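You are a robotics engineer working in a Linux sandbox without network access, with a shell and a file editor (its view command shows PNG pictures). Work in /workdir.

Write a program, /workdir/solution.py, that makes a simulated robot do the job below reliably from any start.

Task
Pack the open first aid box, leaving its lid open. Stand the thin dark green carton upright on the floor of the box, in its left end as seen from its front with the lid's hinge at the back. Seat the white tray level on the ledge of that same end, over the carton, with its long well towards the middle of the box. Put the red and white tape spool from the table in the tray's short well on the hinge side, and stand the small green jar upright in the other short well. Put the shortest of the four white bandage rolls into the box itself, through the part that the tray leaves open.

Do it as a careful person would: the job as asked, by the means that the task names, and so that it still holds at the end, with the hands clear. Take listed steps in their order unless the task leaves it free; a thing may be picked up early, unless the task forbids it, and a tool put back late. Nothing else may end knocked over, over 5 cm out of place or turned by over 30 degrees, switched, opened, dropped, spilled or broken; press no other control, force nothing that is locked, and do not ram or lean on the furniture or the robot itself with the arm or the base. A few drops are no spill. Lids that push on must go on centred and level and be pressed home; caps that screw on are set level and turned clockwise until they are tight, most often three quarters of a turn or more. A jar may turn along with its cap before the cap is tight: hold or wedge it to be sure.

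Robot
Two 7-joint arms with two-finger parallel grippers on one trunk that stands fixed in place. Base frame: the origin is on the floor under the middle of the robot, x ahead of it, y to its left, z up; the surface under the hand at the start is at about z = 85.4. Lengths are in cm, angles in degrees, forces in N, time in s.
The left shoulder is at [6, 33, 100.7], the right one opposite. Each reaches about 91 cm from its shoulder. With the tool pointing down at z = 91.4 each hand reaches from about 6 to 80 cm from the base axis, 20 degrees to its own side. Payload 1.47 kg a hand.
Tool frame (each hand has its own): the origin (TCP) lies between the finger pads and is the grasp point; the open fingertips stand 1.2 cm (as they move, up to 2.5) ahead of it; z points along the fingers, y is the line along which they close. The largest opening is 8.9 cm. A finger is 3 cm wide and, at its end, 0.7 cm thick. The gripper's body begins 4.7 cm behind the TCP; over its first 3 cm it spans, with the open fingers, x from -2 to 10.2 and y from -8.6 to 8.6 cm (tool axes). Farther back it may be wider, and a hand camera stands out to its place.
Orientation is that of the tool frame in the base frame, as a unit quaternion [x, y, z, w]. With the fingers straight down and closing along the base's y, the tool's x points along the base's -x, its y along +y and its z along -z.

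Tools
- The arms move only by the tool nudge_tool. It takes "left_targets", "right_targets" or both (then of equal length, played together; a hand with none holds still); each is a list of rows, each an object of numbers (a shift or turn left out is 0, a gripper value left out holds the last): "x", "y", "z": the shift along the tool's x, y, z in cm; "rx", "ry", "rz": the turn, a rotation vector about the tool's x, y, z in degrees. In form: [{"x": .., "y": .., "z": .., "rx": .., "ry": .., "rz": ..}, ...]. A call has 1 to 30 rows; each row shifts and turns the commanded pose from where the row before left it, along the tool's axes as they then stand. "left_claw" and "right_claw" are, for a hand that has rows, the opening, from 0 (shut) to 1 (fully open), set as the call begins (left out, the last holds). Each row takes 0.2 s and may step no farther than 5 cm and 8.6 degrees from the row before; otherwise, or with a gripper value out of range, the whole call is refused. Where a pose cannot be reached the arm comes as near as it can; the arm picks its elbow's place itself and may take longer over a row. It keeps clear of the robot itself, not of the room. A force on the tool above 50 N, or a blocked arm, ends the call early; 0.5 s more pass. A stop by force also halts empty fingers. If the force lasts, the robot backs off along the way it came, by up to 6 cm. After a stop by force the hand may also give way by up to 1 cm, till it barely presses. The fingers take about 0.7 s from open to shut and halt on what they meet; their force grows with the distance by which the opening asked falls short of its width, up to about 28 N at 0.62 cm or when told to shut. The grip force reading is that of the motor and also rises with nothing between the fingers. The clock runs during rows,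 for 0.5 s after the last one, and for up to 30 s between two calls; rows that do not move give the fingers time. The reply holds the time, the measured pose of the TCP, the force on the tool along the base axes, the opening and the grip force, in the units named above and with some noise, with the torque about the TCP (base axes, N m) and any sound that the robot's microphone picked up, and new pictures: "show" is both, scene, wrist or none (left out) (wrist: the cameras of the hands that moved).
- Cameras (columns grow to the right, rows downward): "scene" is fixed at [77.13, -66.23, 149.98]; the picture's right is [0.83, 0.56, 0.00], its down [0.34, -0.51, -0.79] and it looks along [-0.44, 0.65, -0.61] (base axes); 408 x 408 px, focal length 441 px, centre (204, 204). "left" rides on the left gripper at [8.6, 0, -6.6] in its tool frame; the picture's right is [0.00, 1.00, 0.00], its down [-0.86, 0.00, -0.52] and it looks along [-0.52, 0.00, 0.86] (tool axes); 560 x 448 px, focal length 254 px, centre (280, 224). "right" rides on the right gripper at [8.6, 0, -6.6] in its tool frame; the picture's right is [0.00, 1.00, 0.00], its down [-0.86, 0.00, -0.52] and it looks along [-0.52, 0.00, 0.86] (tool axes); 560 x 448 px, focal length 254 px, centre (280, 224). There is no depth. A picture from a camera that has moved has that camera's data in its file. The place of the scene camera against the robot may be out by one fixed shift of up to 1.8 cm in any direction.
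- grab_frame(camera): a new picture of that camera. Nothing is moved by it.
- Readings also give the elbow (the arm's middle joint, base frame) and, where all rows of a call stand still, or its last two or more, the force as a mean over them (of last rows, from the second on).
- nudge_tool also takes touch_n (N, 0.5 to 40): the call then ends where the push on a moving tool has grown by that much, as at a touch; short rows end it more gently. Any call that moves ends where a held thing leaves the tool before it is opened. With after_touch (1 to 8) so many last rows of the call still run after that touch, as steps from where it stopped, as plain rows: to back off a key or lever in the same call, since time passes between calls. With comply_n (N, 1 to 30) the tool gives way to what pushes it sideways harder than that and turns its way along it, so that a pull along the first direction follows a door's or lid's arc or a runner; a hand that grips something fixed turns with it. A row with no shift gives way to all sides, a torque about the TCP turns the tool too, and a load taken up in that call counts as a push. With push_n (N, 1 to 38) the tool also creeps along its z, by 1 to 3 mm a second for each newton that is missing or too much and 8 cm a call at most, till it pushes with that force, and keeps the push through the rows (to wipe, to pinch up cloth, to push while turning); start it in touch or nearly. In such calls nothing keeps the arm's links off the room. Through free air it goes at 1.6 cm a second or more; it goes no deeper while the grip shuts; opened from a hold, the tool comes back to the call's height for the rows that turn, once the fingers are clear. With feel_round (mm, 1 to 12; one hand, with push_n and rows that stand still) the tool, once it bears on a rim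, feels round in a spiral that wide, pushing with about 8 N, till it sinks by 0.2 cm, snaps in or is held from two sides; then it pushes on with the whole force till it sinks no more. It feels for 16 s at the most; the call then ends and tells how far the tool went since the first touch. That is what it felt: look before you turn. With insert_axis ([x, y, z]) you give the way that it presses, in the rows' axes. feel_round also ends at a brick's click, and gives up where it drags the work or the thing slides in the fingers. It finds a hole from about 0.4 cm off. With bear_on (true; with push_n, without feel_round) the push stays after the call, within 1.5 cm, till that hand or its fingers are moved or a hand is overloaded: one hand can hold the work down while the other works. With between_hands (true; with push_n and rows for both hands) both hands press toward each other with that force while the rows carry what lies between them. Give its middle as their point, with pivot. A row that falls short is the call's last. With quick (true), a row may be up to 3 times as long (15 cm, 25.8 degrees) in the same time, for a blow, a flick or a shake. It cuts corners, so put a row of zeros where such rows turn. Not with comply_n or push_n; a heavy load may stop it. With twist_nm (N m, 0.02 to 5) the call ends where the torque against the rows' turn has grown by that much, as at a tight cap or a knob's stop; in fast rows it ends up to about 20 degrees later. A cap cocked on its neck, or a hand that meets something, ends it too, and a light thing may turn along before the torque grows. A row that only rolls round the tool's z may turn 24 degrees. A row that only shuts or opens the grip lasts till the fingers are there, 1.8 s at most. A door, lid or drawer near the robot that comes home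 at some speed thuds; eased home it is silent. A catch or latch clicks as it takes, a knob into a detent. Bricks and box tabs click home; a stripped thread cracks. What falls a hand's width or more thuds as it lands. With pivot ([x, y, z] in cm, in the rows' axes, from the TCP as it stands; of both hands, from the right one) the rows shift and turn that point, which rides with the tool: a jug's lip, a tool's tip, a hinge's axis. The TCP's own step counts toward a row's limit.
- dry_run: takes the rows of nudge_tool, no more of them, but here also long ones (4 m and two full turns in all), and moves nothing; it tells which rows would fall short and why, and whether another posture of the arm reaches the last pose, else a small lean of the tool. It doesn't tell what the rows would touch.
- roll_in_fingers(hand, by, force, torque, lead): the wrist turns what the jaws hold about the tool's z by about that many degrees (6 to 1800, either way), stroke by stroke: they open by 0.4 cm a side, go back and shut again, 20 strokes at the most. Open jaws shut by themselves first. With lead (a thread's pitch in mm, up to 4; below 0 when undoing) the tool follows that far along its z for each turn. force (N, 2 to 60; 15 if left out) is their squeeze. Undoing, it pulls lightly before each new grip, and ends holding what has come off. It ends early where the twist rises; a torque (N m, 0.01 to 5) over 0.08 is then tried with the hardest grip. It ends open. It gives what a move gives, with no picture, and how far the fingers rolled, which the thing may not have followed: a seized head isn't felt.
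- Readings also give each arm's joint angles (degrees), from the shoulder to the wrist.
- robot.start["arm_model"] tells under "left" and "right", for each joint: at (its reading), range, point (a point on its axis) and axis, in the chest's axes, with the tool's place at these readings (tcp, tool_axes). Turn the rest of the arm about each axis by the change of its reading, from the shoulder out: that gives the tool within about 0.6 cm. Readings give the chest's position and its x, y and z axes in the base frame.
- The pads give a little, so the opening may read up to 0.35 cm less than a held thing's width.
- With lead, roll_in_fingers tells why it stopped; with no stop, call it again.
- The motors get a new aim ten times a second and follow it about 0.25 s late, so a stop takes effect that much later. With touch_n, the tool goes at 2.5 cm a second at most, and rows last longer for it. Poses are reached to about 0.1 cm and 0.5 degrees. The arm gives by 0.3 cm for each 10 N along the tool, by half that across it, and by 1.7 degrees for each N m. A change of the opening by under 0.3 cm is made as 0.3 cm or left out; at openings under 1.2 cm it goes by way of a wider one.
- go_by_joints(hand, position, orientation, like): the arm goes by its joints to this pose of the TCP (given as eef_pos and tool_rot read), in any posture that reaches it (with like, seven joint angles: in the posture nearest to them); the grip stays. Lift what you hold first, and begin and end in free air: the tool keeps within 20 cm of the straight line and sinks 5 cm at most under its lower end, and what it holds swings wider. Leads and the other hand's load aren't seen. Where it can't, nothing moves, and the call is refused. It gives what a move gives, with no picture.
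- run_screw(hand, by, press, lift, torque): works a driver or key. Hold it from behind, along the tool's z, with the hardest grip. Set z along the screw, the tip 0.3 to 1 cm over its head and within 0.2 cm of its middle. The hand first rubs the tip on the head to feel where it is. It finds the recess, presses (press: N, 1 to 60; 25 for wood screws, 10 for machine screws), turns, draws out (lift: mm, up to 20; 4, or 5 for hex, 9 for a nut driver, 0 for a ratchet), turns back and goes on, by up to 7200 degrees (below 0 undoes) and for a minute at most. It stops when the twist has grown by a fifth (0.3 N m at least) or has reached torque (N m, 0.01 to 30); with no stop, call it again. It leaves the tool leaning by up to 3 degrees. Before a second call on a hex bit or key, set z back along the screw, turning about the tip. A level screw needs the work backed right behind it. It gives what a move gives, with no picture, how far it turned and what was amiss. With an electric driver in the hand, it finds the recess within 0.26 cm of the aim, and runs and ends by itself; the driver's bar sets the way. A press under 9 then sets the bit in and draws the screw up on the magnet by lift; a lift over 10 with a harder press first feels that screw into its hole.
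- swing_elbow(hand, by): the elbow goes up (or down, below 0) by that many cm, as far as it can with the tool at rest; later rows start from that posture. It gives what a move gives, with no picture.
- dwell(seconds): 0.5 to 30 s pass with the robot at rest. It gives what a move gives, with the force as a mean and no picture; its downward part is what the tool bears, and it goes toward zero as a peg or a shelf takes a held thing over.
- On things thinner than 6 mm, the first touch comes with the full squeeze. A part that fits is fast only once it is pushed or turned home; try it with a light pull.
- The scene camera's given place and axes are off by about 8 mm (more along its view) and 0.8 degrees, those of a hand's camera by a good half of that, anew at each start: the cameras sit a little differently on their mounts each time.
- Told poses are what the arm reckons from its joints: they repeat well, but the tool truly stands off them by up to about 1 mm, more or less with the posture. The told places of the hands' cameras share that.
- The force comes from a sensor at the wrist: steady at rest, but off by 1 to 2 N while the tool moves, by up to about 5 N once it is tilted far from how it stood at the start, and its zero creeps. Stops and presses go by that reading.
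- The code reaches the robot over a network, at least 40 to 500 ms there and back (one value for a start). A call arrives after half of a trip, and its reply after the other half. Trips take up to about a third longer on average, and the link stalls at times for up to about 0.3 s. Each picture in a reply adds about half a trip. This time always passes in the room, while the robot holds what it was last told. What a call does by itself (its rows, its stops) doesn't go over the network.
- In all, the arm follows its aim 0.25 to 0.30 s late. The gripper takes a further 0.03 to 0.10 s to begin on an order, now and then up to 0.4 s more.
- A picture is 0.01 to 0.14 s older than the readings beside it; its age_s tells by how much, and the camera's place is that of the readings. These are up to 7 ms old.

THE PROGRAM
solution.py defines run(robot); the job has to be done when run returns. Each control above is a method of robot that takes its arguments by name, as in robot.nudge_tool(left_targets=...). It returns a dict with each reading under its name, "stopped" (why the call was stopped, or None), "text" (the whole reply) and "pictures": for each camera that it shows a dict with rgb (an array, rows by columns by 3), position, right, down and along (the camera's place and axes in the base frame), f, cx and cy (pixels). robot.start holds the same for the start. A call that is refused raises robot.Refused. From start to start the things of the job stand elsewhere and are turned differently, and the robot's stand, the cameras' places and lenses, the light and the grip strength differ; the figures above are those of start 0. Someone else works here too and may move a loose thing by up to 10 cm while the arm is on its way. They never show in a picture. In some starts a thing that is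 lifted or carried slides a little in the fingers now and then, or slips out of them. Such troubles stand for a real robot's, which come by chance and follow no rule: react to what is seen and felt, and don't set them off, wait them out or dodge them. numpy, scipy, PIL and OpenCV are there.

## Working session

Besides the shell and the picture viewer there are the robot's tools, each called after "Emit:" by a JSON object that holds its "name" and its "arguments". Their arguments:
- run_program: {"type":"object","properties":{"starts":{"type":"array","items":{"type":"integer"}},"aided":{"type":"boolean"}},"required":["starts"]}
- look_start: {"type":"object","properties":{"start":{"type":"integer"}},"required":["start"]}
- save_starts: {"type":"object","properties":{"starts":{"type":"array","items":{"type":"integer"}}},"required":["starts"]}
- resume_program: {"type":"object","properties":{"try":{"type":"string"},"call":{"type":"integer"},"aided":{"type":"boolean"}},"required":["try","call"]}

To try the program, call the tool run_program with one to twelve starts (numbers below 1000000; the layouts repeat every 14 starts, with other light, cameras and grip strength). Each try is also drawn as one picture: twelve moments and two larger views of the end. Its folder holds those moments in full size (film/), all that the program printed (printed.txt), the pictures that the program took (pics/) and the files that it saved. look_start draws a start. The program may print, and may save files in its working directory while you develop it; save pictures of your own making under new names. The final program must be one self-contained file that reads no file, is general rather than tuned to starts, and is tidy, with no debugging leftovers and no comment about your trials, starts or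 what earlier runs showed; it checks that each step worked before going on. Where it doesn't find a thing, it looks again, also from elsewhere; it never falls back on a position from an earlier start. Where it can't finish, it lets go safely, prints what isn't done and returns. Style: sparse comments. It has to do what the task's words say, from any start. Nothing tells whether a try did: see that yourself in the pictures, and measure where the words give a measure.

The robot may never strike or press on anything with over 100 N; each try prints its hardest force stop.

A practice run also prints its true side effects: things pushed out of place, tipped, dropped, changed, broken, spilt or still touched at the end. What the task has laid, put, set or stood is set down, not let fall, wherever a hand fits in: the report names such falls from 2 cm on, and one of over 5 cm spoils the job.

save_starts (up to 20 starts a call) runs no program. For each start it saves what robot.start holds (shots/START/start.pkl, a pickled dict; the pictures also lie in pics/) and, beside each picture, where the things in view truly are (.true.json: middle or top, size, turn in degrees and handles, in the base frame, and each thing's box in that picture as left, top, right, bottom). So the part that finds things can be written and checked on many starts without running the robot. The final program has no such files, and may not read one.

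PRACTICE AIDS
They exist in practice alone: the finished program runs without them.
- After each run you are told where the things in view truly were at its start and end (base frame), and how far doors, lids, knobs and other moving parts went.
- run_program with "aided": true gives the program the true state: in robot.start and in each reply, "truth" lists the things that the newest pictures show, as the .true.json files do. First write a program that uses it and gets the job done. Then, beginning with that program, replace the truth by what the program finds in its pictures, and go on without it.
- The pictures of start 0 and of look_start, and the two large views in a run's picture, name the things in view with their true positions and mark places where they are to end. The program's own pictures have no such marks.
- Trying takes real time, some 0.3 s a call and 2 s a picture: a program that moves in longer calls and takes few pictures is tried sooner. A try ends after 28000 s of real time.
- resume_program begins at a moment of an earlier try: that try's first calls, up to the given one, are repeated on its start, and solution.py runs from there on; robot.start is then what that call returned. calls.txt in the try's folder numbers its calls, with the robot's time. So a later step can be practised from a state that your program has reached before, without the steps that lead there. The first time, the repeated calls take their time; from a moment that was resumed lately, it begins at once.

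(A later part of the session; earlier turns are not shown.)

```bash
cd /workdir/dev; cat p3_arm.py; cat dbg.py drop.py mode.py vv.py
```

```text
# ---------------------------------------------------------------- arms

class Slipped(Trouble):
    """The held thing has left the fingers."""


class Arm:
    """Moves one hand; `readings` is shared and holds the robot's newest reply."""

    def __init__(self, robot, name, readings):
        self.robot, self.name, self.readings = robot, name, readings
        self.side = 1 if name == 'left' else -1
        self.shoulder = np.add(readings['chest position'], robot.start['arm_model'][name]['point'][0])
        self.camera = Camera()

    @property
    def pose(self):
        pose = shift(*self.readings[f'{self.name}_eef_pos'])
        pose[:3, :3] = Rotation.from_quat(self.readings[f'{self.name}_tool_rot']).as_matrix()
        return pose

    @property
    def opening(self):
        return self.readings[f'{self.name}_gripper_width']

    @property
    def squeeze(self):
        return self.readings[f'{self.name}_finger_force']

    def picture(self):
        shot = self.robot.grab_frame(camera=self.name)['pictures'][self.name]
        return Picture(shot, self.camera, self.pose, self.opening)

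    def split(self, pose):
        """Place, lean and the wrist's twist against the line from the shoulder."""
        axis = pose[:3, 2]
        lean = unit(np.array([axis[1], -axis[0]])) * (180 - tilt(pose))
        yaw = heading((turn(*-lean) @ pose)[:3, 0])
        return np.r_[pose[:3, 3], lean, wrap(yaw - heading(pose[:3, 3] - self.shoulder))]

    def join(self, parts):
        yaw = parts[5] + heading(parts[:3] - self.shoulder)
        return shift(*parts[:3]) @ turn(*parts[3:5]) @ pointing((0, 0, 0), yaw, 0)

    def strain(self, pose):
        """Zero for an easy pose, growing towards the arm's limits, infinite beyond them."""
        axis = pose[:3, 2]
        flange = pose[:3, 3] - 24.7 * axis - self.shoulder
        stretch = norm(flange - 7.6 * unit(flange - axis * (flange @ axis)))
        twist, across = abs(self.split(pose)[5]), -self.side * pose[1, 3]
        if not 19 < stretch < 63.3 or twist > 150 or across > 24:
            return np.inf
        return max(stretch - 59, 25 - stretch, across - 16, 0) ** 2 / 12 + max(twist - 90, 0) ** 2 / 1800

    def between(self, start, end, step, swing=7.0):
        ends, count = (self.split(start), self.split(end)), 1
        while True:
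            path = [self.join(parts) for parts in np.linspace(*ends, count + 1)]
            excess = max(max(apart(a, b) / step, norm(rotvec(inv(a) @ b)) / swing) for a, b in zip(path, path[1:]))
            excess = max(excess, abs(ends[1][5] - ends[0][5]) / count / 20)
            if excess <= 1 or count > 300:
                return path[1:]
            count = int(count * excess) + 1

    def nudge(self, rows, opening=None, **options):
        if opening is not None:
            options[f'{self.name}_claw'] = float(np.clip(opening / OPEN, 0, 1))
        reply = self.robot.nudge_tool(**{f'{self.name}_targets': rows}, **options)
        self.readings.update(reply)
        if reply['stopped'] and 'left the tool' in reply['stopped']:
            raise Slipped('it slipped out of the fingers')
        return reply['stopped']

    def move(self, *stations, step=4.0, opening=None, touch=None):
        """Goes through the stations in straight lines; tells whether something stopped the hand."""
        path = [self.pose]
        for station in stations:
            if station is stations[-1] or not np.allclose(path[-1], station, atol=0.01):
                path += self.between(path[-1], station, step)
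        steps = [inv(a) @ b for a, b in zip(path, path[1:])] + [np.eye(4)]
        rows = [dict(zip(('x', 'y', 'z', 'rx', 'ry', 'rz'), map(float, np.r_[s[:3, 3], rotvec(s)]))) for s in steps]
        options = {'touch_n': touch} if touch else {}
        return any(self.nudge(rows[i:i + 30], opening, **options) for i in range(0, len(rows), 30))

    def grip(self, opening):
        self.nudge([{'z': 0.0}] * 3, opening)

    def is_at(self, pose, within=0.6):
        return apart(self.pose, pose) < within and norm(rotvec(inv(pose) @ self.pose)) < 5 * within

    def is_askew(self):
        return abs(self.readings[f'{self.name}_joint angles'][2]) > 65

    def straighten(self, pose):
        """Goes to a pose in free air with the elbow up; tells whether the robot took the order."""
        azimuth, twist = heading(pose[:3, 3] - self.shoulder), self.split(pose)[5]
        try:
            self.readings.update(self.robot.go_by_joints(
                hand=self.name, position=pose[:3, 3].tolist(),
                orientation=Rotation.from_matrix(pose[:3, :3]).as_quat().tolist(),
                like=[float(-self.side * azimuth), 0, 0, 90, 0, 80, float(self.side * twist)]))
        except self.robot.Refused:
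            return False
        return True


import pickle, time as _time, traceback
_LOG=[]
_pic=Arm.picture
def _picture(self):
    r=self.robot.grab_frame(camera=self.name)
    p=Picture(r['pictures'][self.name], self.camera, self.pose, self.opening)
    fn=[f.name for f in traceback.extract_stack()[:-1] if f.name[0] not in '_<' and f.name!='w'][-2:]
    _LOG.append(dict(tag=' '.join(fn),hand=self.name,shot=r['pictures'][self.name],tool=self.pose,opening=self.opening,mount=self.camera.mount.copy(),gain=self.camera.gain,things={k:v.copy() for k,v in _J.scene.things.items()},table=_J.scene.table,truth=r.get('truth'),time=r.get('time')))
    return p
Arm.picture=_picture
def _f(T): return f'{np.round(T[:3,3],2).tolist()} yaw {heading(T[:3,0]):.1f} tilt {tilt(T):.1f}'
def _wrap(cls,name,show):
    f=getattr(cls,name)
    def w(self,*a,**k):
        t=_time.process_time(); r=f(self,*a,**k)
        print(f"[{_J.arm.readings['time']:.0f}s p{len(_LOG)} cpu{_time.process_time()-t:.1f}] {name}",show(self,r,*a),file=_OUT,flush=True); return r
    setattr(cls,name,w)
_wrap(Scene,'sight',lambda s,r,n,p:(n,len(p),r and _f(s.things[n])))
_wrap(Job,'study_box',lambda s,r:(s.arm.name,len(r),_f(s.scene.things['box'])))
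_wrap(Job,'survey',lambda s,r:list(s.scene.things))
_wrap(Job,'follow',lambda s,r,n,w:(n,_f(r)))
_wrap(Job,'pick',lambda s,r,n,t:(n,s.arm.name,_f(t),s.arm.opening,s.arm.squeeze))
_wrap(Job,'review',lambda s,r:(_f(s.scene.things['box']),np.round(s.in_hand[:3,3],2).tolist()))
_wrap(Job,'go_above',lambda s,r,aside:(aside,_f(r[1])))
_lg=Job.let_go
def _let(self):
    print('   let go',self.held,_f(self.arm.pose),file=_OUT,flush=True); _lg(self)
Job.let_go=_let
def run(robot):
    global _J,_OUT
    _OUT=open('dbg.txt','w'); _J=Job(robot)
    try:
        if '_prelude' in globals(): _prelude(_J)
        _J.run()
    finally: pickle.dump(_LOG,open('log2.pkl','wb')); print('time',_J.arm.readings['time'])


_travel=Job.travel; _pack=Job.pack
def _prelude(job):
    global _R,_DROPS
    _R=np.random.default_rng(int(job.arm.robot.start['pictures']['scene']['rgb'].sum()))
    _DROPS={n:list(_R.permutation(m))[:1] for n,m in _MODES.items()}
def _t(self,goal,opening=None):
    n,arm=self.held,self.arm
    if not n or not _DROPS.get(n): return _travel(self,goal,opening)
    mode=_DROPS[n][0]; over=self.scene.is_over('box',(goal@self.in_hand)[:3,3])
    if mode!='topple' and not over: return _travel(self,goal,opening)
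    _DROPS[n].pop(0); P=arm.pose
    if mode=='topple':
        c=(P@self.in_hand)[:3,3]; best=None
        for k in range(200):
            s=_R.choice([-1,1]); ax=P[:3,0]*(1,1,0) if n=='carton' else P[:3,1]
            T=shift(*c+(_R.uniform(-2,2),_R.uniform(-2,2),3.5))@turn(z=_R.uniform(-50,50))@turn(*unit(ax)*s*{'carton':32,'jar':58,'spool':72,'roll':5}[n])@shift(*-c)@P
            pts=apply(T,hand_points(6))
            if arm.strain(T)<1 and self.scene.clearance(pts,n)>2 and pts[:,2].min()>self.scene.table+1 and tilt(T)>115: best=T; break
        if best is None: return _travel(self,goal,opening)
        arm.move(shift(z=7)@P,shift(z=4)@best,best,step=2)
    else:
        st=plan_route(self.scene,arm,goal,np.vstack([hand_points(arm.opening),apply(self.in_hand,SOLID[n])]),n)
        if mode=='hover': T=shift(*_R.uniform(-1.5,1.5,2))@goal
        else:
            path=arm.between(st[-3],st[-2],.5); d=_R.uniform(*_RANGE[n]); T=min(path,key=lambda q:abs(apart(q,st[-2])-d))
        arm.move(*st[:-2],T,step=2.2)
    print('DROP',n,mode,np.round((inv(self.scene.things['box'])@arm.pose@self.in_hand)[:3,3],1))
    arm.grip(arm.opening+1.0)
    raise Slipped('dropped for the test')
Job.travel=_t
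def _p(self,name):
    if name not in _MODES and name not in _NEED: return
    try: _pack(self,name)
    except Trouble as t:
        print('FAILED',t)
        if name=='tray': raise
Job.pack=_p
_RANGE=dict(carton=(0,16),tray=(1,15),spool=(0,16),jar=(0,12),roll=(0,12))
_MODES=dict(carton=['topple'],tray=['route'],spool=['topple','route','hover'],jar=['topple','route','hover'],roll=['topple','route']); _NEED=[]
import os; os.environ['OMP_NUM_THREADS']='1'
from common import *
import time,sys
for f_ in('p1_geom','p2_vision','p3_arm','p4_job'): exec(compile(open(f'/workdir/dev/{f_}.py').read(),f'/workdir/dev/{f_}.py','exec'))
np.set_printoptions(precision=2,suppress=True,linewidth=220); cv2.setNumThreads(1)
NAMES={'dark green carton':'carton','white tray':'tray','tape spool':'spool','green balm jar':'jar','short bandage roll':'roll','light blue carton':'blue carton'}
def poses(r):
    P={}
    for t in r['truth']:
        if t['name']=='first aid box': P['box']=flat(*t['centre'][:2],t['foot_top_z'][0],t['yaw'])@shift(y=-.3)
        n=NAMES.get(t['name'])
        if n=='roll':
            c=np.array(t['corners'])[:,:2]; d=np.linalg.svd(c-c.mean(0))[2][0]; P[n]=flat(*t['centre'],heading(d))
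        elif n: P[n]=flat(*t['centre'],t['yaw']+90*(n=='carton'))@shift(z=.2*(n=='jar'))
    return P
RUNS=sorted(glob.glob('/workdir/runs/00[89]_*'))
def loadrun(d,cal=True):
    L=pickle.load(open(d+'/log.pkl','rb')); C={'left':Camera(),'right':Camera()}; out=[]; P=poses(L[0][1])
    for t,r in L[1:]:
        (h,s),=r['pictures'].items()
        T=shift(*r[h+'_eef_pos']); T[:3,:3]=Rotation.from_quat(r[h+'_tool_rot']).as_matrix()
        p=Picture(s,C[h],T,r[h+'_gripper_width']); p.tag=t; p.hand=h; P={**P,**poses(r)}; p.P=P; p.seen=poses(r); out.append(p)
        if C[h].gain is None: C[h].gain=wood_gain(p.raw)
    if cal and os.path.exists(d+'/cal.pkl'):
        m,B=pickle.load(open(d+'/cal.pkl','rb'))
        for h in C: C[h].mount=m[h]
        for p in out: p.B=B; p.mask_hand()
    return out,C
def err(T,G):
    D=inv(G)@T; return np.r_[D[:3,3],rotvec(D)]
def draw(p,things,k=1,crop=None):
    im=np.clip(p.raw*p.camera.gain*200,0,255).astype('u1'); im[p.free==0]=im[p.free==0]//2+np.array([40,0,40],'u1')
    im=cv2.resize(im,None,fx=k,fy=k,interpolation=cv2.INTER_CUBIC)
    for n,T in things:
        if T is None: continue
        for (pts,_),_,_ in edges_of(n,(inv(T)@p.pose)[:3,3]):
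            for u in (p.project(apply(T,pts))+.5)*k: cv2.circle(im,tuple(np.clip(u,-9,9999).astype(int)),0 if k<2 else 1,(255,0,255),-1)
    if crop:
        c=(p.project(crop[0][:3,3])+.5)*k; im=cv2.getRectSubPix(im,(crop[1],crop[1]),tuple(map(float,c.round()+.5)))
    return im
def load2(d):
    if not os.path.isdir(d): d=sorted(glob.glob(f'/workdir/runs/{d}'))[-1]
    out=[]; P={}
    for e in pickle.load(open(d+'/log2.pkl','rb')):
        c=Camera(); c.mount=e['mount']; p=Picture(e['shot'],c,e['tool'],e['opening']); c.gain=wood_gain(p.raw) if e['gain'] is None else e['gain']
        p.tag,p.hand,p.things,p.table,p.time=e['tag'],e['hand'],e['things'],e['table'],e['time']
        if e['truth']: P={**P,**poses(e)}
        p.P=P; p.truth=e['truth']; out.append(p)
    return out
def scene_of(p):
    s=Scene(); s.table=p.table; s.things=dict(p.things); return s
def true_tray(ps):
    for p in ps:
        t={t['name']:t for t in p.truth or []}
        if all(k in t for k in('white tray',"tray's back well","tray's front well")):
            c=np.array(t['white tray']['centre']); W=np.array([t[k].get('centre',t[k].get('top')) for k in("tray's back well","tray's front well")])-c
            T=shift(*c); T[:3,:3]=Rotation.align_vectors(W,[(-1.6,3.5,-1.27),(-1.6,-3.5,-1.27)])[0].as_matrix(); return T
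def after_drop(d,name):
    import re
    L=open(d+'/dbg.txt').read().split('let go '+name)[1]; k=int(re.search(r'p(\d+) \S+ sight',L)[1]); return k-2
```

```bash
cd /workdir/dev; cat p4_job.py
```

```text
# ---------------------------------------------------------------- scene

class Scene:
    """Where the things were last seen."""

    def __init__(self):
        self.table = 85.4
        self.things = {}
        self.spots = {}
        self.clutter = cKDTree(np.zeros((0, 3)))

    def in_box(self, name):
        return inv(self.things['box']) @ self.things[name]

    def is_over(self, name, point):
        return (abs(apply(inv(self.things[name]), point)[:2]) < SOLID[name][:, :2].max(axis=0)).all()

    def levels(self, point):
        """Heights on which a thing may rest, that under the point first."""
        tops = {name: self.things[name][2, 3] + top for name, top in
                (('tray', TRAY_FLOOR), ('blue carton', HALF['blue carton'][2]), ('box', FLOOR)) if name in self.things}
        under = [top for name, top in tops.items() if self.is_over(name, point)]
        return [max(under, default=self.table), self.table, *tops.values()]

    def hiding(self, pictures, names):
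        """The pictures without what the box's walls and these things hide."""
        solids = [apply(self.things[name], SOLID[name]) for name in names if name in self.things]
        pictures = [picture.without(solids) for picture in pictures]
        for picture in pictures:
            picture.box = self.things['box']
        return pictures

    def clearance(self, points, ignore=None):
        return min((thing_distance(name, apply(inv(pose), points)).min()
                    for name, pose in self.things.items() if name != ignore), default=np.inf)

    def follow_box(self, pictures, search=False):
        """Updates the box and its contents from the pictures; tells whether they show it."""
        box = self.things['box']
        score, pose = best_fit(self.hiding(pictures, HALF), 'box', [box], (0.3, 0.3, 0, 0, 0, 1))
        if search and score < 0.65:
            moved = find(pictures, 'box', guesses(pictures, 'box', [self.table]), least=max(score, 0.45))
            score, pose = (score, pose) if moved is None else (1, moved)
        if score > 0.4:
            for name, thing in [item for item in self.things.items() if self.is_over('box', item[1][:3, 3])]:
                self.things[name] = pose @ inv(box) @ thing
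        return score > 0.4

    def searches(self, name, pictures):
        """Yields what ever wider searches find; the last two pictures are the newest."""
        last = [self.things[name]] if name in self.things else []
        point = last[0][:3, 3] if last else np.zeros(3)
        over_box = self.is_over('box', point) and self.follow_box(pictures[-2:])
        if name in ('tray', 'roll'):
            if over_box and name == 'roll':
                for picture in self.hiding(pictures[-2:], ('tray', 'blue carton', 'jar')):
                    yield roll_on_floor(picture)
            if over_box and name == 'tray':
                yield find(self.hiding(pictures[-2:], ROUND), name, last, LOOSE)
            beside = self.hiding(pictures[-2:], ['box'])
            yield find(beside, name, guesses(beside, name, [self.table]))
            if last and name == 'tray' and len(pictures) > 2:
                pictures = self.hiding(pictures, ROUND)
                yield find(pictures, name, tumbled_tray(pictures, np.r_[point[:2], self.table + 9]), LOOSE, 0.55)
        else:
            pictures = self.hiding(pictures, ())
            poses = list(guesses(pictures[-2:], name, self.levels(point)))
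            yield find(pictures[-2:], name, poses)
            if len(pictures) > 2:
                yield find(pictures, name, poses, LOOSE, 0.6)

    def sight(self, name, pictures):
        """Updates a thing from the pictures; tells whether they show it."""
        pose = next((pose for pose in self.searches(name, pictures) if pose is not None), None)
        if pose is not None:
            self.things[name] = top_by_print(pictures, pose) if name == 'carton' and tilt(pose) > 45 else pose
            self.clutter = white_clutter(self.hiding(pictures[-2:], ('box', 'tray')), name, pose, self.table)
        return pose is not None

    def is_packed(self, name):
        pose = self.in_box(name)
        if name == 'roll':
            return beyond_ledge(pose[:3, 3]) < 0 and pose[2, 3] < LEDGE
        if name == 'tray':
            off = inv(TRAY_SEAT) @ pose
            return (abs(off[:3, 3]) < (0.7, 0.5, 0.45)).all() and norm(rotvec(off)) < 3.5
        if name == 'carton':
            return tilt(pose) < 10 and (abs(pose[:3, 3] - CARTON_PLACE) < (2.5, 2.5, 0.7)).all()
        pose = inv(self.things['tray']) @ self.things[name]
        return tilt(pose) < 10 and (abs(pose[:3, 3] - WELLS[name]) < (2.5, 1.6, 0.7)).all()


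# ---------------------------------------------------------------- planning

Grip = namedtuple('Grip', 'width approach hold release')
GRIPS = {'carton': Grip(2.2, 5.5, 1.55, 2.9), 'tray': Grip(0.28, 3.0, 0, 2.0), 'spool': Grip(4.1, 6.5, 3.4, 4.8),
         'jar': Grip(4.2, 7.0, 3.4, 4.95), 'roll': Grip(2.2, 3.0, 1.3, 2.9)}
LYING_CARTON_GRIP = Grip(6.55, 8.6, 6.05, 7.6)
WALL_HOLDS = (-1.7, 0, 0), (-1.3, 7.27, 0), (2.65, 3.6, 90), (6.22, 1.5, 90), (-5.95, 3.5, 90)
ROLL_SLOPE = 30
UP = np.array([0, 0, 1.0])


def grip_for(scene, name):
    pose = scene.things[name]
    grip = LYING_CARTON_GRIP if name == 'carton' and abs(pose[2, 1]) > 0.75 else GRIPS[name]
    return grip._replace(approach=min(grip.release + 0.6, grip.approach)) if scene.is_over('box', pose[:3, 3]) else grip


def sine(angle):
    return abs(np.sin(np.radians(angle)))


def upright_grasps(name, pose):
    x, height, yaws, pitches = {'carton': (0, 3.4, (0, 180), (0, 10, 20, -10, 30)),
                                'tray': (0, 0.7, (0, 180), (0, 10, -10, 20)),
                                'spool': (0, 0.35, range(0, 360, 15), (10, 20, 30)),
                                'jar': (0, 0.8, range(0, 360, 15), (10, 20, 30)),
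                                'roll': (-0.5, 0.3, (0, 180), (ROLL_SLOPE + 10,))}[name]
    return [pose @ turn(z=yaw) @ pointing((x, 0, height + 1.5 * sine(pitch) - HALF[name][2]), 0, pitch)
            for yaw, pitch in product(yaws, pitches)]


def rescue_grasps(name, pose, grip):
    """Grasps for a thing that has fallen; taken at a slant, it can be stood up by a turn of the wrist."""
    if name == 'tray':
        return [pose @ pointing((x, side * y, 1.5 * sine(pitch) - 0.9), yaw + flip, pitch)
                for (x, y, yaw), side, flip, pitch in product(WALL_HOLDS, (1, -1), (0, 180), range(-45, 46, 15))]
    top, options = pose[:3, 2], []
    if name in ROUND:
        yaws = heading(pose[2]) + np.arange(0, 360, 180 if sine(tilt(pose)) > 0.2 else 30)
    else:
        yaws = (90, 270) if grip.width > 2 * HALF[name][1] + 1 else (0, 180)
    for yaw, lean, aside in product(yaws, range(-54, 55, 9), (0, 0.45, -0.45)):
        closing = (pose @ turn(z=yaw))[:3, 1]
        tool = turn(z=heading(closing) + 90) @ turn(x=180 - np.degrees(np.arcsin(closing[2]))) @ turn(y=lean)
        near_end = -np.sign(top @ tool[:3, 2]) * top
        low = np.min((SOLID[name] @ pose[2, :3]))
        tips = pose[:3, 3] + (0, 0, max(0.45 + 1.5 * sine(lean) + low, -0.5)) + aside * closing
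        tips += near_end * (1, 1, 0) * max(0.7 + 1.5 * sine(90 - lean) - HALF[name][2], -0.3)
        options.append(shift(*tips) @ tool)
    return options


def approach(pose, tool, distance):
    """Where the tool comes from: straight above an upright thing, and along its own axis otherwise."""
    return shift(z=distance) @ tool if tilt(pose) < 5 else tool @ shift(z=-distance)


def goals(scene, name, in_hand, aside):
    """Poses in which the thing may be let go: aside on the table, or where it belongs."""
    facing = turn(z=-heading(np.cross(in_hand[1, :3], (0, 0, -1))))
    box = scene.things['box']
    if aside:
        pitches = {'spool': (0, 180, 90, -90), 'jar': (0, 90, -90), 'carton': (0, 90, -90)}.get(name, [0])
        rests = [turn(y=pitch) @ facing for pitch in pitches if tilt(turn(y=pitch) @ facing @ inv(in_hand)) > 120]
        return [flat(*scene.spots[owner], scene.table - apply(rest, SOLID[name])[:, 2].min(), yaw) @ rest
                for rest, owner, yaw in product(rests, sorted({name, 'tray'} & set(scene.spots)), range(0, 360, 20))]
    if name == 'carton':
        return [box @ flat(*CARTON_PLACE, yaw) @ facing for yaw in (0, 20, -20, 40)]
    if name == 'tray':
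        return [box @ TRAY_SEAT @ shift(0.15)]
    if name == 'roll':
        # Lowered nose first, so that the hand's knuckles and camera stay clear of the ledge and rim.
        return [box @ flat(x, y, FLOOR + 2.3, yaw) @ turn(y=ROLL_SLOPE) @ facing
                for x, y, yaw in product((7.4, 8.1, 8.6), np.arange(-3.2, 3.3, 0.4), range(-48, 49, 8))]
    return [scene.things['tray'] @ flat(*WELLS[name], yaw) @ facing for yaw in (90, 75, 105, -90)]


def hover(scene, name, tool, in_hand):
    """The tool's pose above a place, with the load clear of the box's rim or of the things on the table."""
    height = RIM + 2 if scene.is_over('box', (tool @ in_hand)[:3, 3]) else 8.5
    return shift(z=scene.table + height - apply(tool @ in_hand, SOLID[name])[:, 2].min()) @ tool


def crowding(scene, name, points, way, wanted):
    """The cost of bringing these points in between the other things from that way."""
    room = scene.clearance(np.vstack([points + distance * way for distance in (0, 2, 4, 7)]), name)
    return 2 * max(wanted - room, 0) ** 2 if room > -0.3 else np.inf


def tool_cost(scene, arm, name, tool, opening, above):
    cost = arm.strain(tool) + arm.strain(above) + max(140 - tilt(tool), 0) ** 2 / 200
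    if cost == np.inf or tilt(tool) < 120:
        return np.inf
    points = apply(tool, hand_points(opening))
    if points[:, 2].min() < scene.table + 0.1:
        return np.inf
    return cost + crowding(scene, name, points, unit((above - tool)[:3, 3]), 1.5)


def plan_release(scene, arm, name, grip, in_hand, aside):
    """Cost and tool pose of the best way to set the thing down."""
    best = np.inf, None
    for goal in goals(scene, name, in_hand, aside):
        tool = goal @ inv(in_hand)
        cost = 8 * sine(tilt(goal)) + abs(arm.split(tool)[5]) / 500 if aside else 0
        if cost < best[0]:
            cost += tool_cost(scene, arm, name, tool, grip.release, hover(scene, name, tool, in_hand))
        if cost < best[0] and (name != 'tray' or aside):
            cost += crowding(scene, name, apply(goal, SOLID[name]), UP, 1.5 if aside else 0.4)
        if cost < best[0]:
            best = cost, tool
    return best


def plan_grasp(scene, arms, name, aside, tried):
    """The arm and tool pose that suit both taking the thing and setting it down.

    The first arm is preferred, and so is a grasp unlike those already tried.
    """
    pose, grip, options = scene.things[name], grip_for(scene, name), []
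    for arm, tips in product(arms, rescue_grasps(name, pose, grip) if aside else upright_grasps(name, pose)):
        tool = tips @ shift(z=-fingertip(grip.width))
        cost = tool_cost(scene, arm, name, tool, grip.approach, approach(pose, tool, 8))
        if cost < np.inf:
            cost += 0.5 * max(2 - scene.clutter.query(apply(tool, hand_points(grip.approach)))[0].min(), 0) ** 2
            cost += (180 - tilt(tool)) / 100 + abs(arm.split(tool)[5]) / 500 + 2 * (arm is not arms[0])
            cost += apart(tips, pose) / 5 + sum(np.allclose(tool, other, atol=0.4) for other in tried)
            options.append((cost, arm, tool))
    least, best = np.inf, None
    for cost, arm, tool in sorted(options, key=lambda option: option[0]):
        if cost < least:
            cost += plan_release(scene, arm, name, grip, inv(tool) @ pose, aside)[0]
        if cost < least:
            least, best = cost, (arm, tool)
    return best


def plan_lift(scene, name):
    """A shift that frees a fallen thing from what it leans on."""
    points = apply(scene.things[name], TRAY_HULL if name == 'tray' else SOLID[name])
    return shift(*5 * min([UP, *circle(0.4, 1, 8)], key=lambda way: crowding(scene, name, points + 2 * way, way, 0.5)))


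def plan_route(scene, arm, goal, points, ignore):
    """Stations of the lowest way to the goal on which these points of the tool pass over everything."""
    best = -np.inf, None
    for height, detour in product(np.arange(8, 40, 1.5), (0, 8)):
        stations = [shift(z=max(scene.table + height - pose[2, 3], 0)) @ pose for pose in (arm.pose, goal)]
        if detour:
            stations.insert(1, shift(-detour) @ arm.join((arm.split(stations[0]) + arm.split(stations[1])) / 2))
        path = stations[:1] + [pose for a, b in zip(stations, stations[1:]) for pose in arm.between(a, b, 2.5, 10)]
        swept = np.vstack([apply(pose, points) for pose in path])
        room = min(scene.clearance(swept, ignore), swept[:, 2].min() - scene.table - 5.5, 2.5)
        score = room - 0.01 * (height + detour) - 1.5 * (max(map(arm.strain, path[1:])) == np.inf)
        if score > best[0]:
            best = score, stations + [goal]
        if score > 1.6:
            break
    return best[1]


def plan_view(scene, arm, point, offset, twists):
    """Cost and tool pose for looking at the point from about that offset."""
    best, out = (np.inf, None), unit((point - arm.shoulder) * (1, 1, 0))
    for back, twist in product((0, 3, 6, 9, 12, 16, 20, 26), twists):
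        ray = offset - back * out
        axis = np.cross((0, 0, 1), ray)
        tool = (shift(*point + ray) @ turn(*unit(axis) * heading((ray[2], norm(axis))))
                @ pointing((0, 0, 0), heading(out) + twist, 15) @ shift(-8.7, 0, 6.6))
        cost = 2 * arm.strain(tool) + back / 5 + abs(twist - twists[0]) / 50
        points = apply(tool, hand_points(OPEN))
        if cost < best[0] and scene.clearance(points) > 2.5 and points[:, 2].min() > scene.table + 9:
            best = cost, tool
    return best


# ---------------------------------------------------------------- the job

ORDER = ('carton', 'tray', 'spool', 'jar', 'roll')
CLOSE_VIEWS = [((1, 2, 24), (-8, -3, 24)), ((-9, 15, 26), (-9, -15, 26)), ((-19, 0, 27), (4, 0, 30))]
WIDE_VIEWS = (0, 0, 35), (-12, 0, 33)


class Job:
    def __init__(self, robot):
        readings = dict(robot.start)
        self.troubles = Trouble, robot.Refused
        self.arm, self.idle = Arm(robot, 'right', readings), Arm(robot, 'left', readings)
        self.scene = Scene()
        self.tried = []
        self.held = self.grip = self.in_hand = self.way_out = None

    # moving

    def travel(self, goal, opening=None):
        arm = self.arm
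        points = hand_points(max(arm.opening, opening or 0))
        if self.held:
            points = np.vstack([points, apply(self.in_hand, SOLID[self.held])])
        for _ in range(2):
            if arm.move(*plan_route(self.scene, arm, goal, points, self.held),
                        step=2.2 if self.held else 4, opening=opening):
                raise Trouble('the arm was stopped on its way')
            if arm.is_at(goal):
                return
        raise Trouble('the arm fell short')

    def withdraw(self):
        """Backs out of a grasp, and lifts the hand straight up until it has room to open."""
        if self.way_out is not None:
            self.arm.move(self.way_out, step=1.5)
            self.way_out = None
        for height in range(0, 22, 2):
            pose = shift(z=height) @ self.arm.pose
            points = apply(pose, np.vstack([hand_points(OPEN), hand_points(self.arm.opening)]))
            lowest = RIM if self.scene.things and self.scene.is_over('box', pose[:3, 3]) else 6
            if self.scene.clearance(points) > 1.5 and points[:, 2].min() > self.scene.table + lowest + 1:
                break
        if height:
            self.arm.move(pose, step=2)

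    def rest_pose(self, arm):
        return pointing((33, 40 * arm.side, self.scene.table + 29), -20 * arm.side, 0)

    def park(self):
        self.travel(self.rest_pose(self.arm), OPEN)
        if self.arm.is_askew():
            self.arm.straighten(self.rest_pose(self.arm))

    def use(self, arm):
        if arm is not self.arm:
            self.park()
            self.arm, self.idle = self.idle, self.arm

    # looking

    def look(self, point, offsets):
        """Pictures of the point, taken with the arm that gets there more easily."""
        plans = {arm: [plan_view(self.scene, arm, point, np.array(offset), (0, 45, -45)) for offset in offsets]
                 for arm in (self.arm, self.idle)}
        self.use(min(plans, key=lambda arm: sum(min(cost, 9) for cost, _ in plans[arm]) + 3 * (arm is self.idle)))
        pictures = []
        for _, tool in plans[self.arm]:
            if tool is not None:
                self.travel(tool, OPEN)
                pictures.append(self.arm.picture())
        return pictures

    def study_box(self):
        """Finds the box and calibrates this arm's camera on it; returns the pictures."""
        arm, scene = self.arm, self.scene
        for x, y in ((45, 12), (38, 0), (42, 28)):
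            self.travel(pointing((x, y * arm.side, scene.table + 39), 0, 30), OPEN)
            pictures = [arm.picture()]
            arm.camera.gain = wood_gain(pictures[0].raw)
            score, box = best_fit(pictures, 'box', guesses(pictures, 'box', [scene.table]), (1, 1, 1, 0, 0, 3))
            if score < 0.55:
                continue
            scene.things['box'] = box
            for twist, back in ((70, 0), (0, 9), (-70, 0)):
                _, tool = plan_view(scene, arm, apply(box, (0, 0, 10)), np.array([-back, 0, 28]), [twist * arm.side])
                if tool is not None:
                    self.travel(tool)
                    pictures.append(arm.picture())
            box = calibrate(arm.camera, pictures, box)
            if min(support([picture], 'box', box) for picture in pictures) > 0.55:
                scene.things['box'], scene.table = box, box[2, 3]
                return pictures
        raise Trouble('the box was not found')

    def survey(self):
        for arm in (self.idle, self.arm):
            if not arm.straighten(self.rest_pose(arm)):
                arm.move(self.rest_pose(arm))
        pictures = self.study_box()
        self.use(self.idle)
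        pictures += self.study_box()
        scene = self.scene
        for name in HALF:
            views = scene.hiding(pictures, ['box'] * (name in ORDER))
            poses = guesses(views, name, [scene.table + FLOOR * (name not in ORDER)])
            pose = find(views, name, [pose for pose in poses if tilt(pose) < 5], least=0.5 if name in ORDER else 0.3)
            if pose is not None:
                scene.things[name] = pose

    def locate(self, name):
        """Looks where the thing was last, then from other sides, then over the whole table."""
        scene, pictures = self.scene, []
        for offsets in CLOSE_VIEWS if name in scene.things else ():
            pictures += self.look(scene.things[name][:3, 3], offsets)
            if pictures and scene.sight(name, pictures):
                return True
        for y, x in product((20, -5, -30), (38, 58)):
            pictures = self.look(np.array([x, y, scene.table]), WIDE_VIEWS)
            if pictures and scene.sight(name, pictures):
                return True
        return False

    def locate_box(self):
        for offsets in (WIDE_VIEWS, *CLOSE_VIEWS):
            if self.scene.follow_box(self.look(apply(self.scene.things['box'], (0, 0, 6)), offsets), search=True):
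                return
        raise Trouble('the box was not found')

    def follow(self, name, within):
        """Refines the thing's pose from where the hand is."""
        before, pictures = self.scene.things[name], [self.arm.picture()]
        spin = 0 if name in ROUND and tilt(before) < 45 else 3
        score, pose = best_fit(pictures, name, [before], (0.3, 0.3, 0, 0, 0, spin))
        if score < 0.4 or apart(pose, before) > within:
            raise Trouble('it is no longer where it was seen')
        self.scene.things[name] = pose
        return pose

    # handling

    def pick(self, name, tool):
        arm, pose = self.arm, self.scene.things[name]
        grip, grasp = grip_for(self.scene, name), inv(pose) @ tool
        self.travel(approach(pose, tool, 7), grip.approach)
        tool = self.follow(name, 1.2) @ grasp
        self.tried.append(tool)
        self.way_out = approach(pose, tool, 5)
        arm.move(self.way_out, tool, step=1, touch=6)
        if not arm.is_at(tool, 0.5):
            raise Trouble('the fingers met something on the way down')
        pose = self.follow(name, 0.8)
        arm.grip(grip.hold)
        self.held, self.grip, self.in_hand = name, grip, inv(grasp)
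        self.in_hand[[0, 2], 3] = (inv(arm.pose) @ pose)[[0, 2], 3]
        self.in_hand[1, 3] *= name == 'tray'
        self.check_hold()
        self.tried.pop()
        self.way_out = None

    def check_hold(self):
        if self.arm.squeeze < 3 or not self.grip.width / 2 < self.arm.opening < self.grip.width + 0.6:
            raise Slipped('it is not between the fingers')

    def review(self):
        """Checks the box, and how the tray hangs in the fingers, before going in."""
        scene, pictures = self.scene, [self.arm.picture()]
        pose = self.arm.pose @ self.in_hand
        if self.held == 'tray':
            score, seen = best_fit(pictures, 'tray', [shift(z=-z) @ pose for z in (0, 0.7, 1.4)], (0.3, 0.3, 0.7, 2, 2, 1))
            if score > 0.45:
                pose, self.in_hand = seen, inv(self.arm.pose) @ seen
        scene.things[self.held] = pose
        if not scene.follow_box(pictures):
            raise Trouble('the box is no longer where it was seen')

    def go_above(self, aside):
        scene, arm = self.scene, self.arm
        _, tool = plan_release(scene, arm, self.held, self.grip, self.in_hand, aside)
        if tool is None:
            raise Trouble('there is no way to set it down')
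        above = hover(scene, self.held, tool, self.in_hand)
        if self.held in ROUND and not aside and not scene.is_over('box', arm.pose[:3, 3]):
            # Not over the open part, from whose floor the hand could not fetch it back.
            box = scene.things['box']
            self.travel(box @ shift(y=-17 - (inv(box) @ above)[1, 3], z=-3) @ inv(box) @ above)
        if not arm.is_at(above, 0.3):
            self.travel(above)
        self.check_hold()
        return above, tool

    def set_down(self, aside):
        arm = self.arm
        above, tool = self.go_above(aside)
        if not aside:
            self.review()
            above, tool = self.go_above(aside)
        arm.move(above, shift(z=1.4) @ tool, step=1, touch=4)
        # An early touch counts only if it is felt a second time.
        for _ in range(2):
            if arm.pose[2, 3] - tool[2, 3] > 0.4:
                arm.move(shift(z=-0.5) @ tool, step=0.17, touch=2.5)
        if arm.pose[2, 3] - tool[2, 3] > 1.8 and not aside:
            raise Trouble('it met something on the way down')
        self.let_go()

    def let_go(self):
        self.scene.things[self.held] = self.arm.pose @ self.in_hand
        self.held = None
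        self.arm.grip(max(self.grip.release, self.arm.opening + 0.6))
        self.withdraw()

    def recover(self, trouble):
        """Leaves the hand empty and in free air; what it still holds goes back on the table."""
        name, scene = self.held, self.scene
        if name and not isinstance(trouble, Slipped):
            try:
                self.set_down(aside=True)
            except Slipped:
                pass
        if self.held:
            level = scene.levels((self.arm.pose @ self.in_hand)[:3, 3])[0]
            self.let_go()
            scene.things[name][2, 3] = scene.table + 8 if name == 'tray' else level + HALF[name][2]
        self.withdraw()
        self.locate_box()

    def attempt(self, name):
        scene = self.scene
        pose = scene.things[name]
        scene.spots.setdefault(name, pose[:2, 3].copy())
        # What has toppled, or cannot be taken in a way that fits into the box, is first set aside on the table.
        for aside in (False, True) if tilt(pose) < 5 else (True,):
            plan = plan_grasp(scene, (self.arm, self.idle), name, aside, self.tried)
            if plan:
                self.use(plan[0])
                self.pick(name, plan[1])
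                if aside:
                    self.arm.move(plan_lift(scene, name) @ self.arm.pose, step=0.8)
                return self.set_down(aside)
        raise Trouble('the hand cannot get at it')

    def pack(self, name, attempts=8):
        """Works on the thing until it is seen in its place."""
        missed = 0
        for left in range(attempts, -1, -1):
            try:
                if self.arm.is_askew():
                    self.park()
                if not self.locate(name):
                    missed += 1
                    raise Trouble('it was not found')
                if self.scene.is_packed(name):
                    return
                if left:
                    self.attempt(name)
            except self.troubles as trouble:
                print(f'{name}: {trouble}')
                self.recover(trouble)
            if missed > 2:
                break
        raise Trouble(f'the {name} could not be packed')

    def finish(self):
        """Lowers what is still held until it touches, and takes the hand away."""
        try:
            if self.held:
                self.arm.move(shift(z=self.scene.table + 3 - self.arm.pose[2, 3]) @ self.arm.pose, step=0.3, touch=3)
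                self.let_go()
            self.withdraw()
            self.park()
        except self.troubles as trouble:
            print(f'The hand could not be taken away: {trouble}')

    def run(self):
        to_do = list(ORDER)
        try:
            self.survey()
            for name in ORDER:
                self.pack(name)
                to_do.remove(name)
            pictures = self.look(self.scene.things['tray'][:3, 3], CLOSE_VIEWS[0])
            to_do = [name for name in ('tray', *ROUND)
                     if not (self.scene.sight(name, pictures) and self.scene.is_packed(name))]
            for name in list(to_do):
                self.pack(name)
                to_do.remove(name)
        except self.troubles as trouble:
            print(f'Stopped: {trouble}')
        self.finish()
        print(f'Not packed: {", ".join(to_do)}' if to_do else 'The box is packed.')


def run(robot):
    Job(robot).run()
```

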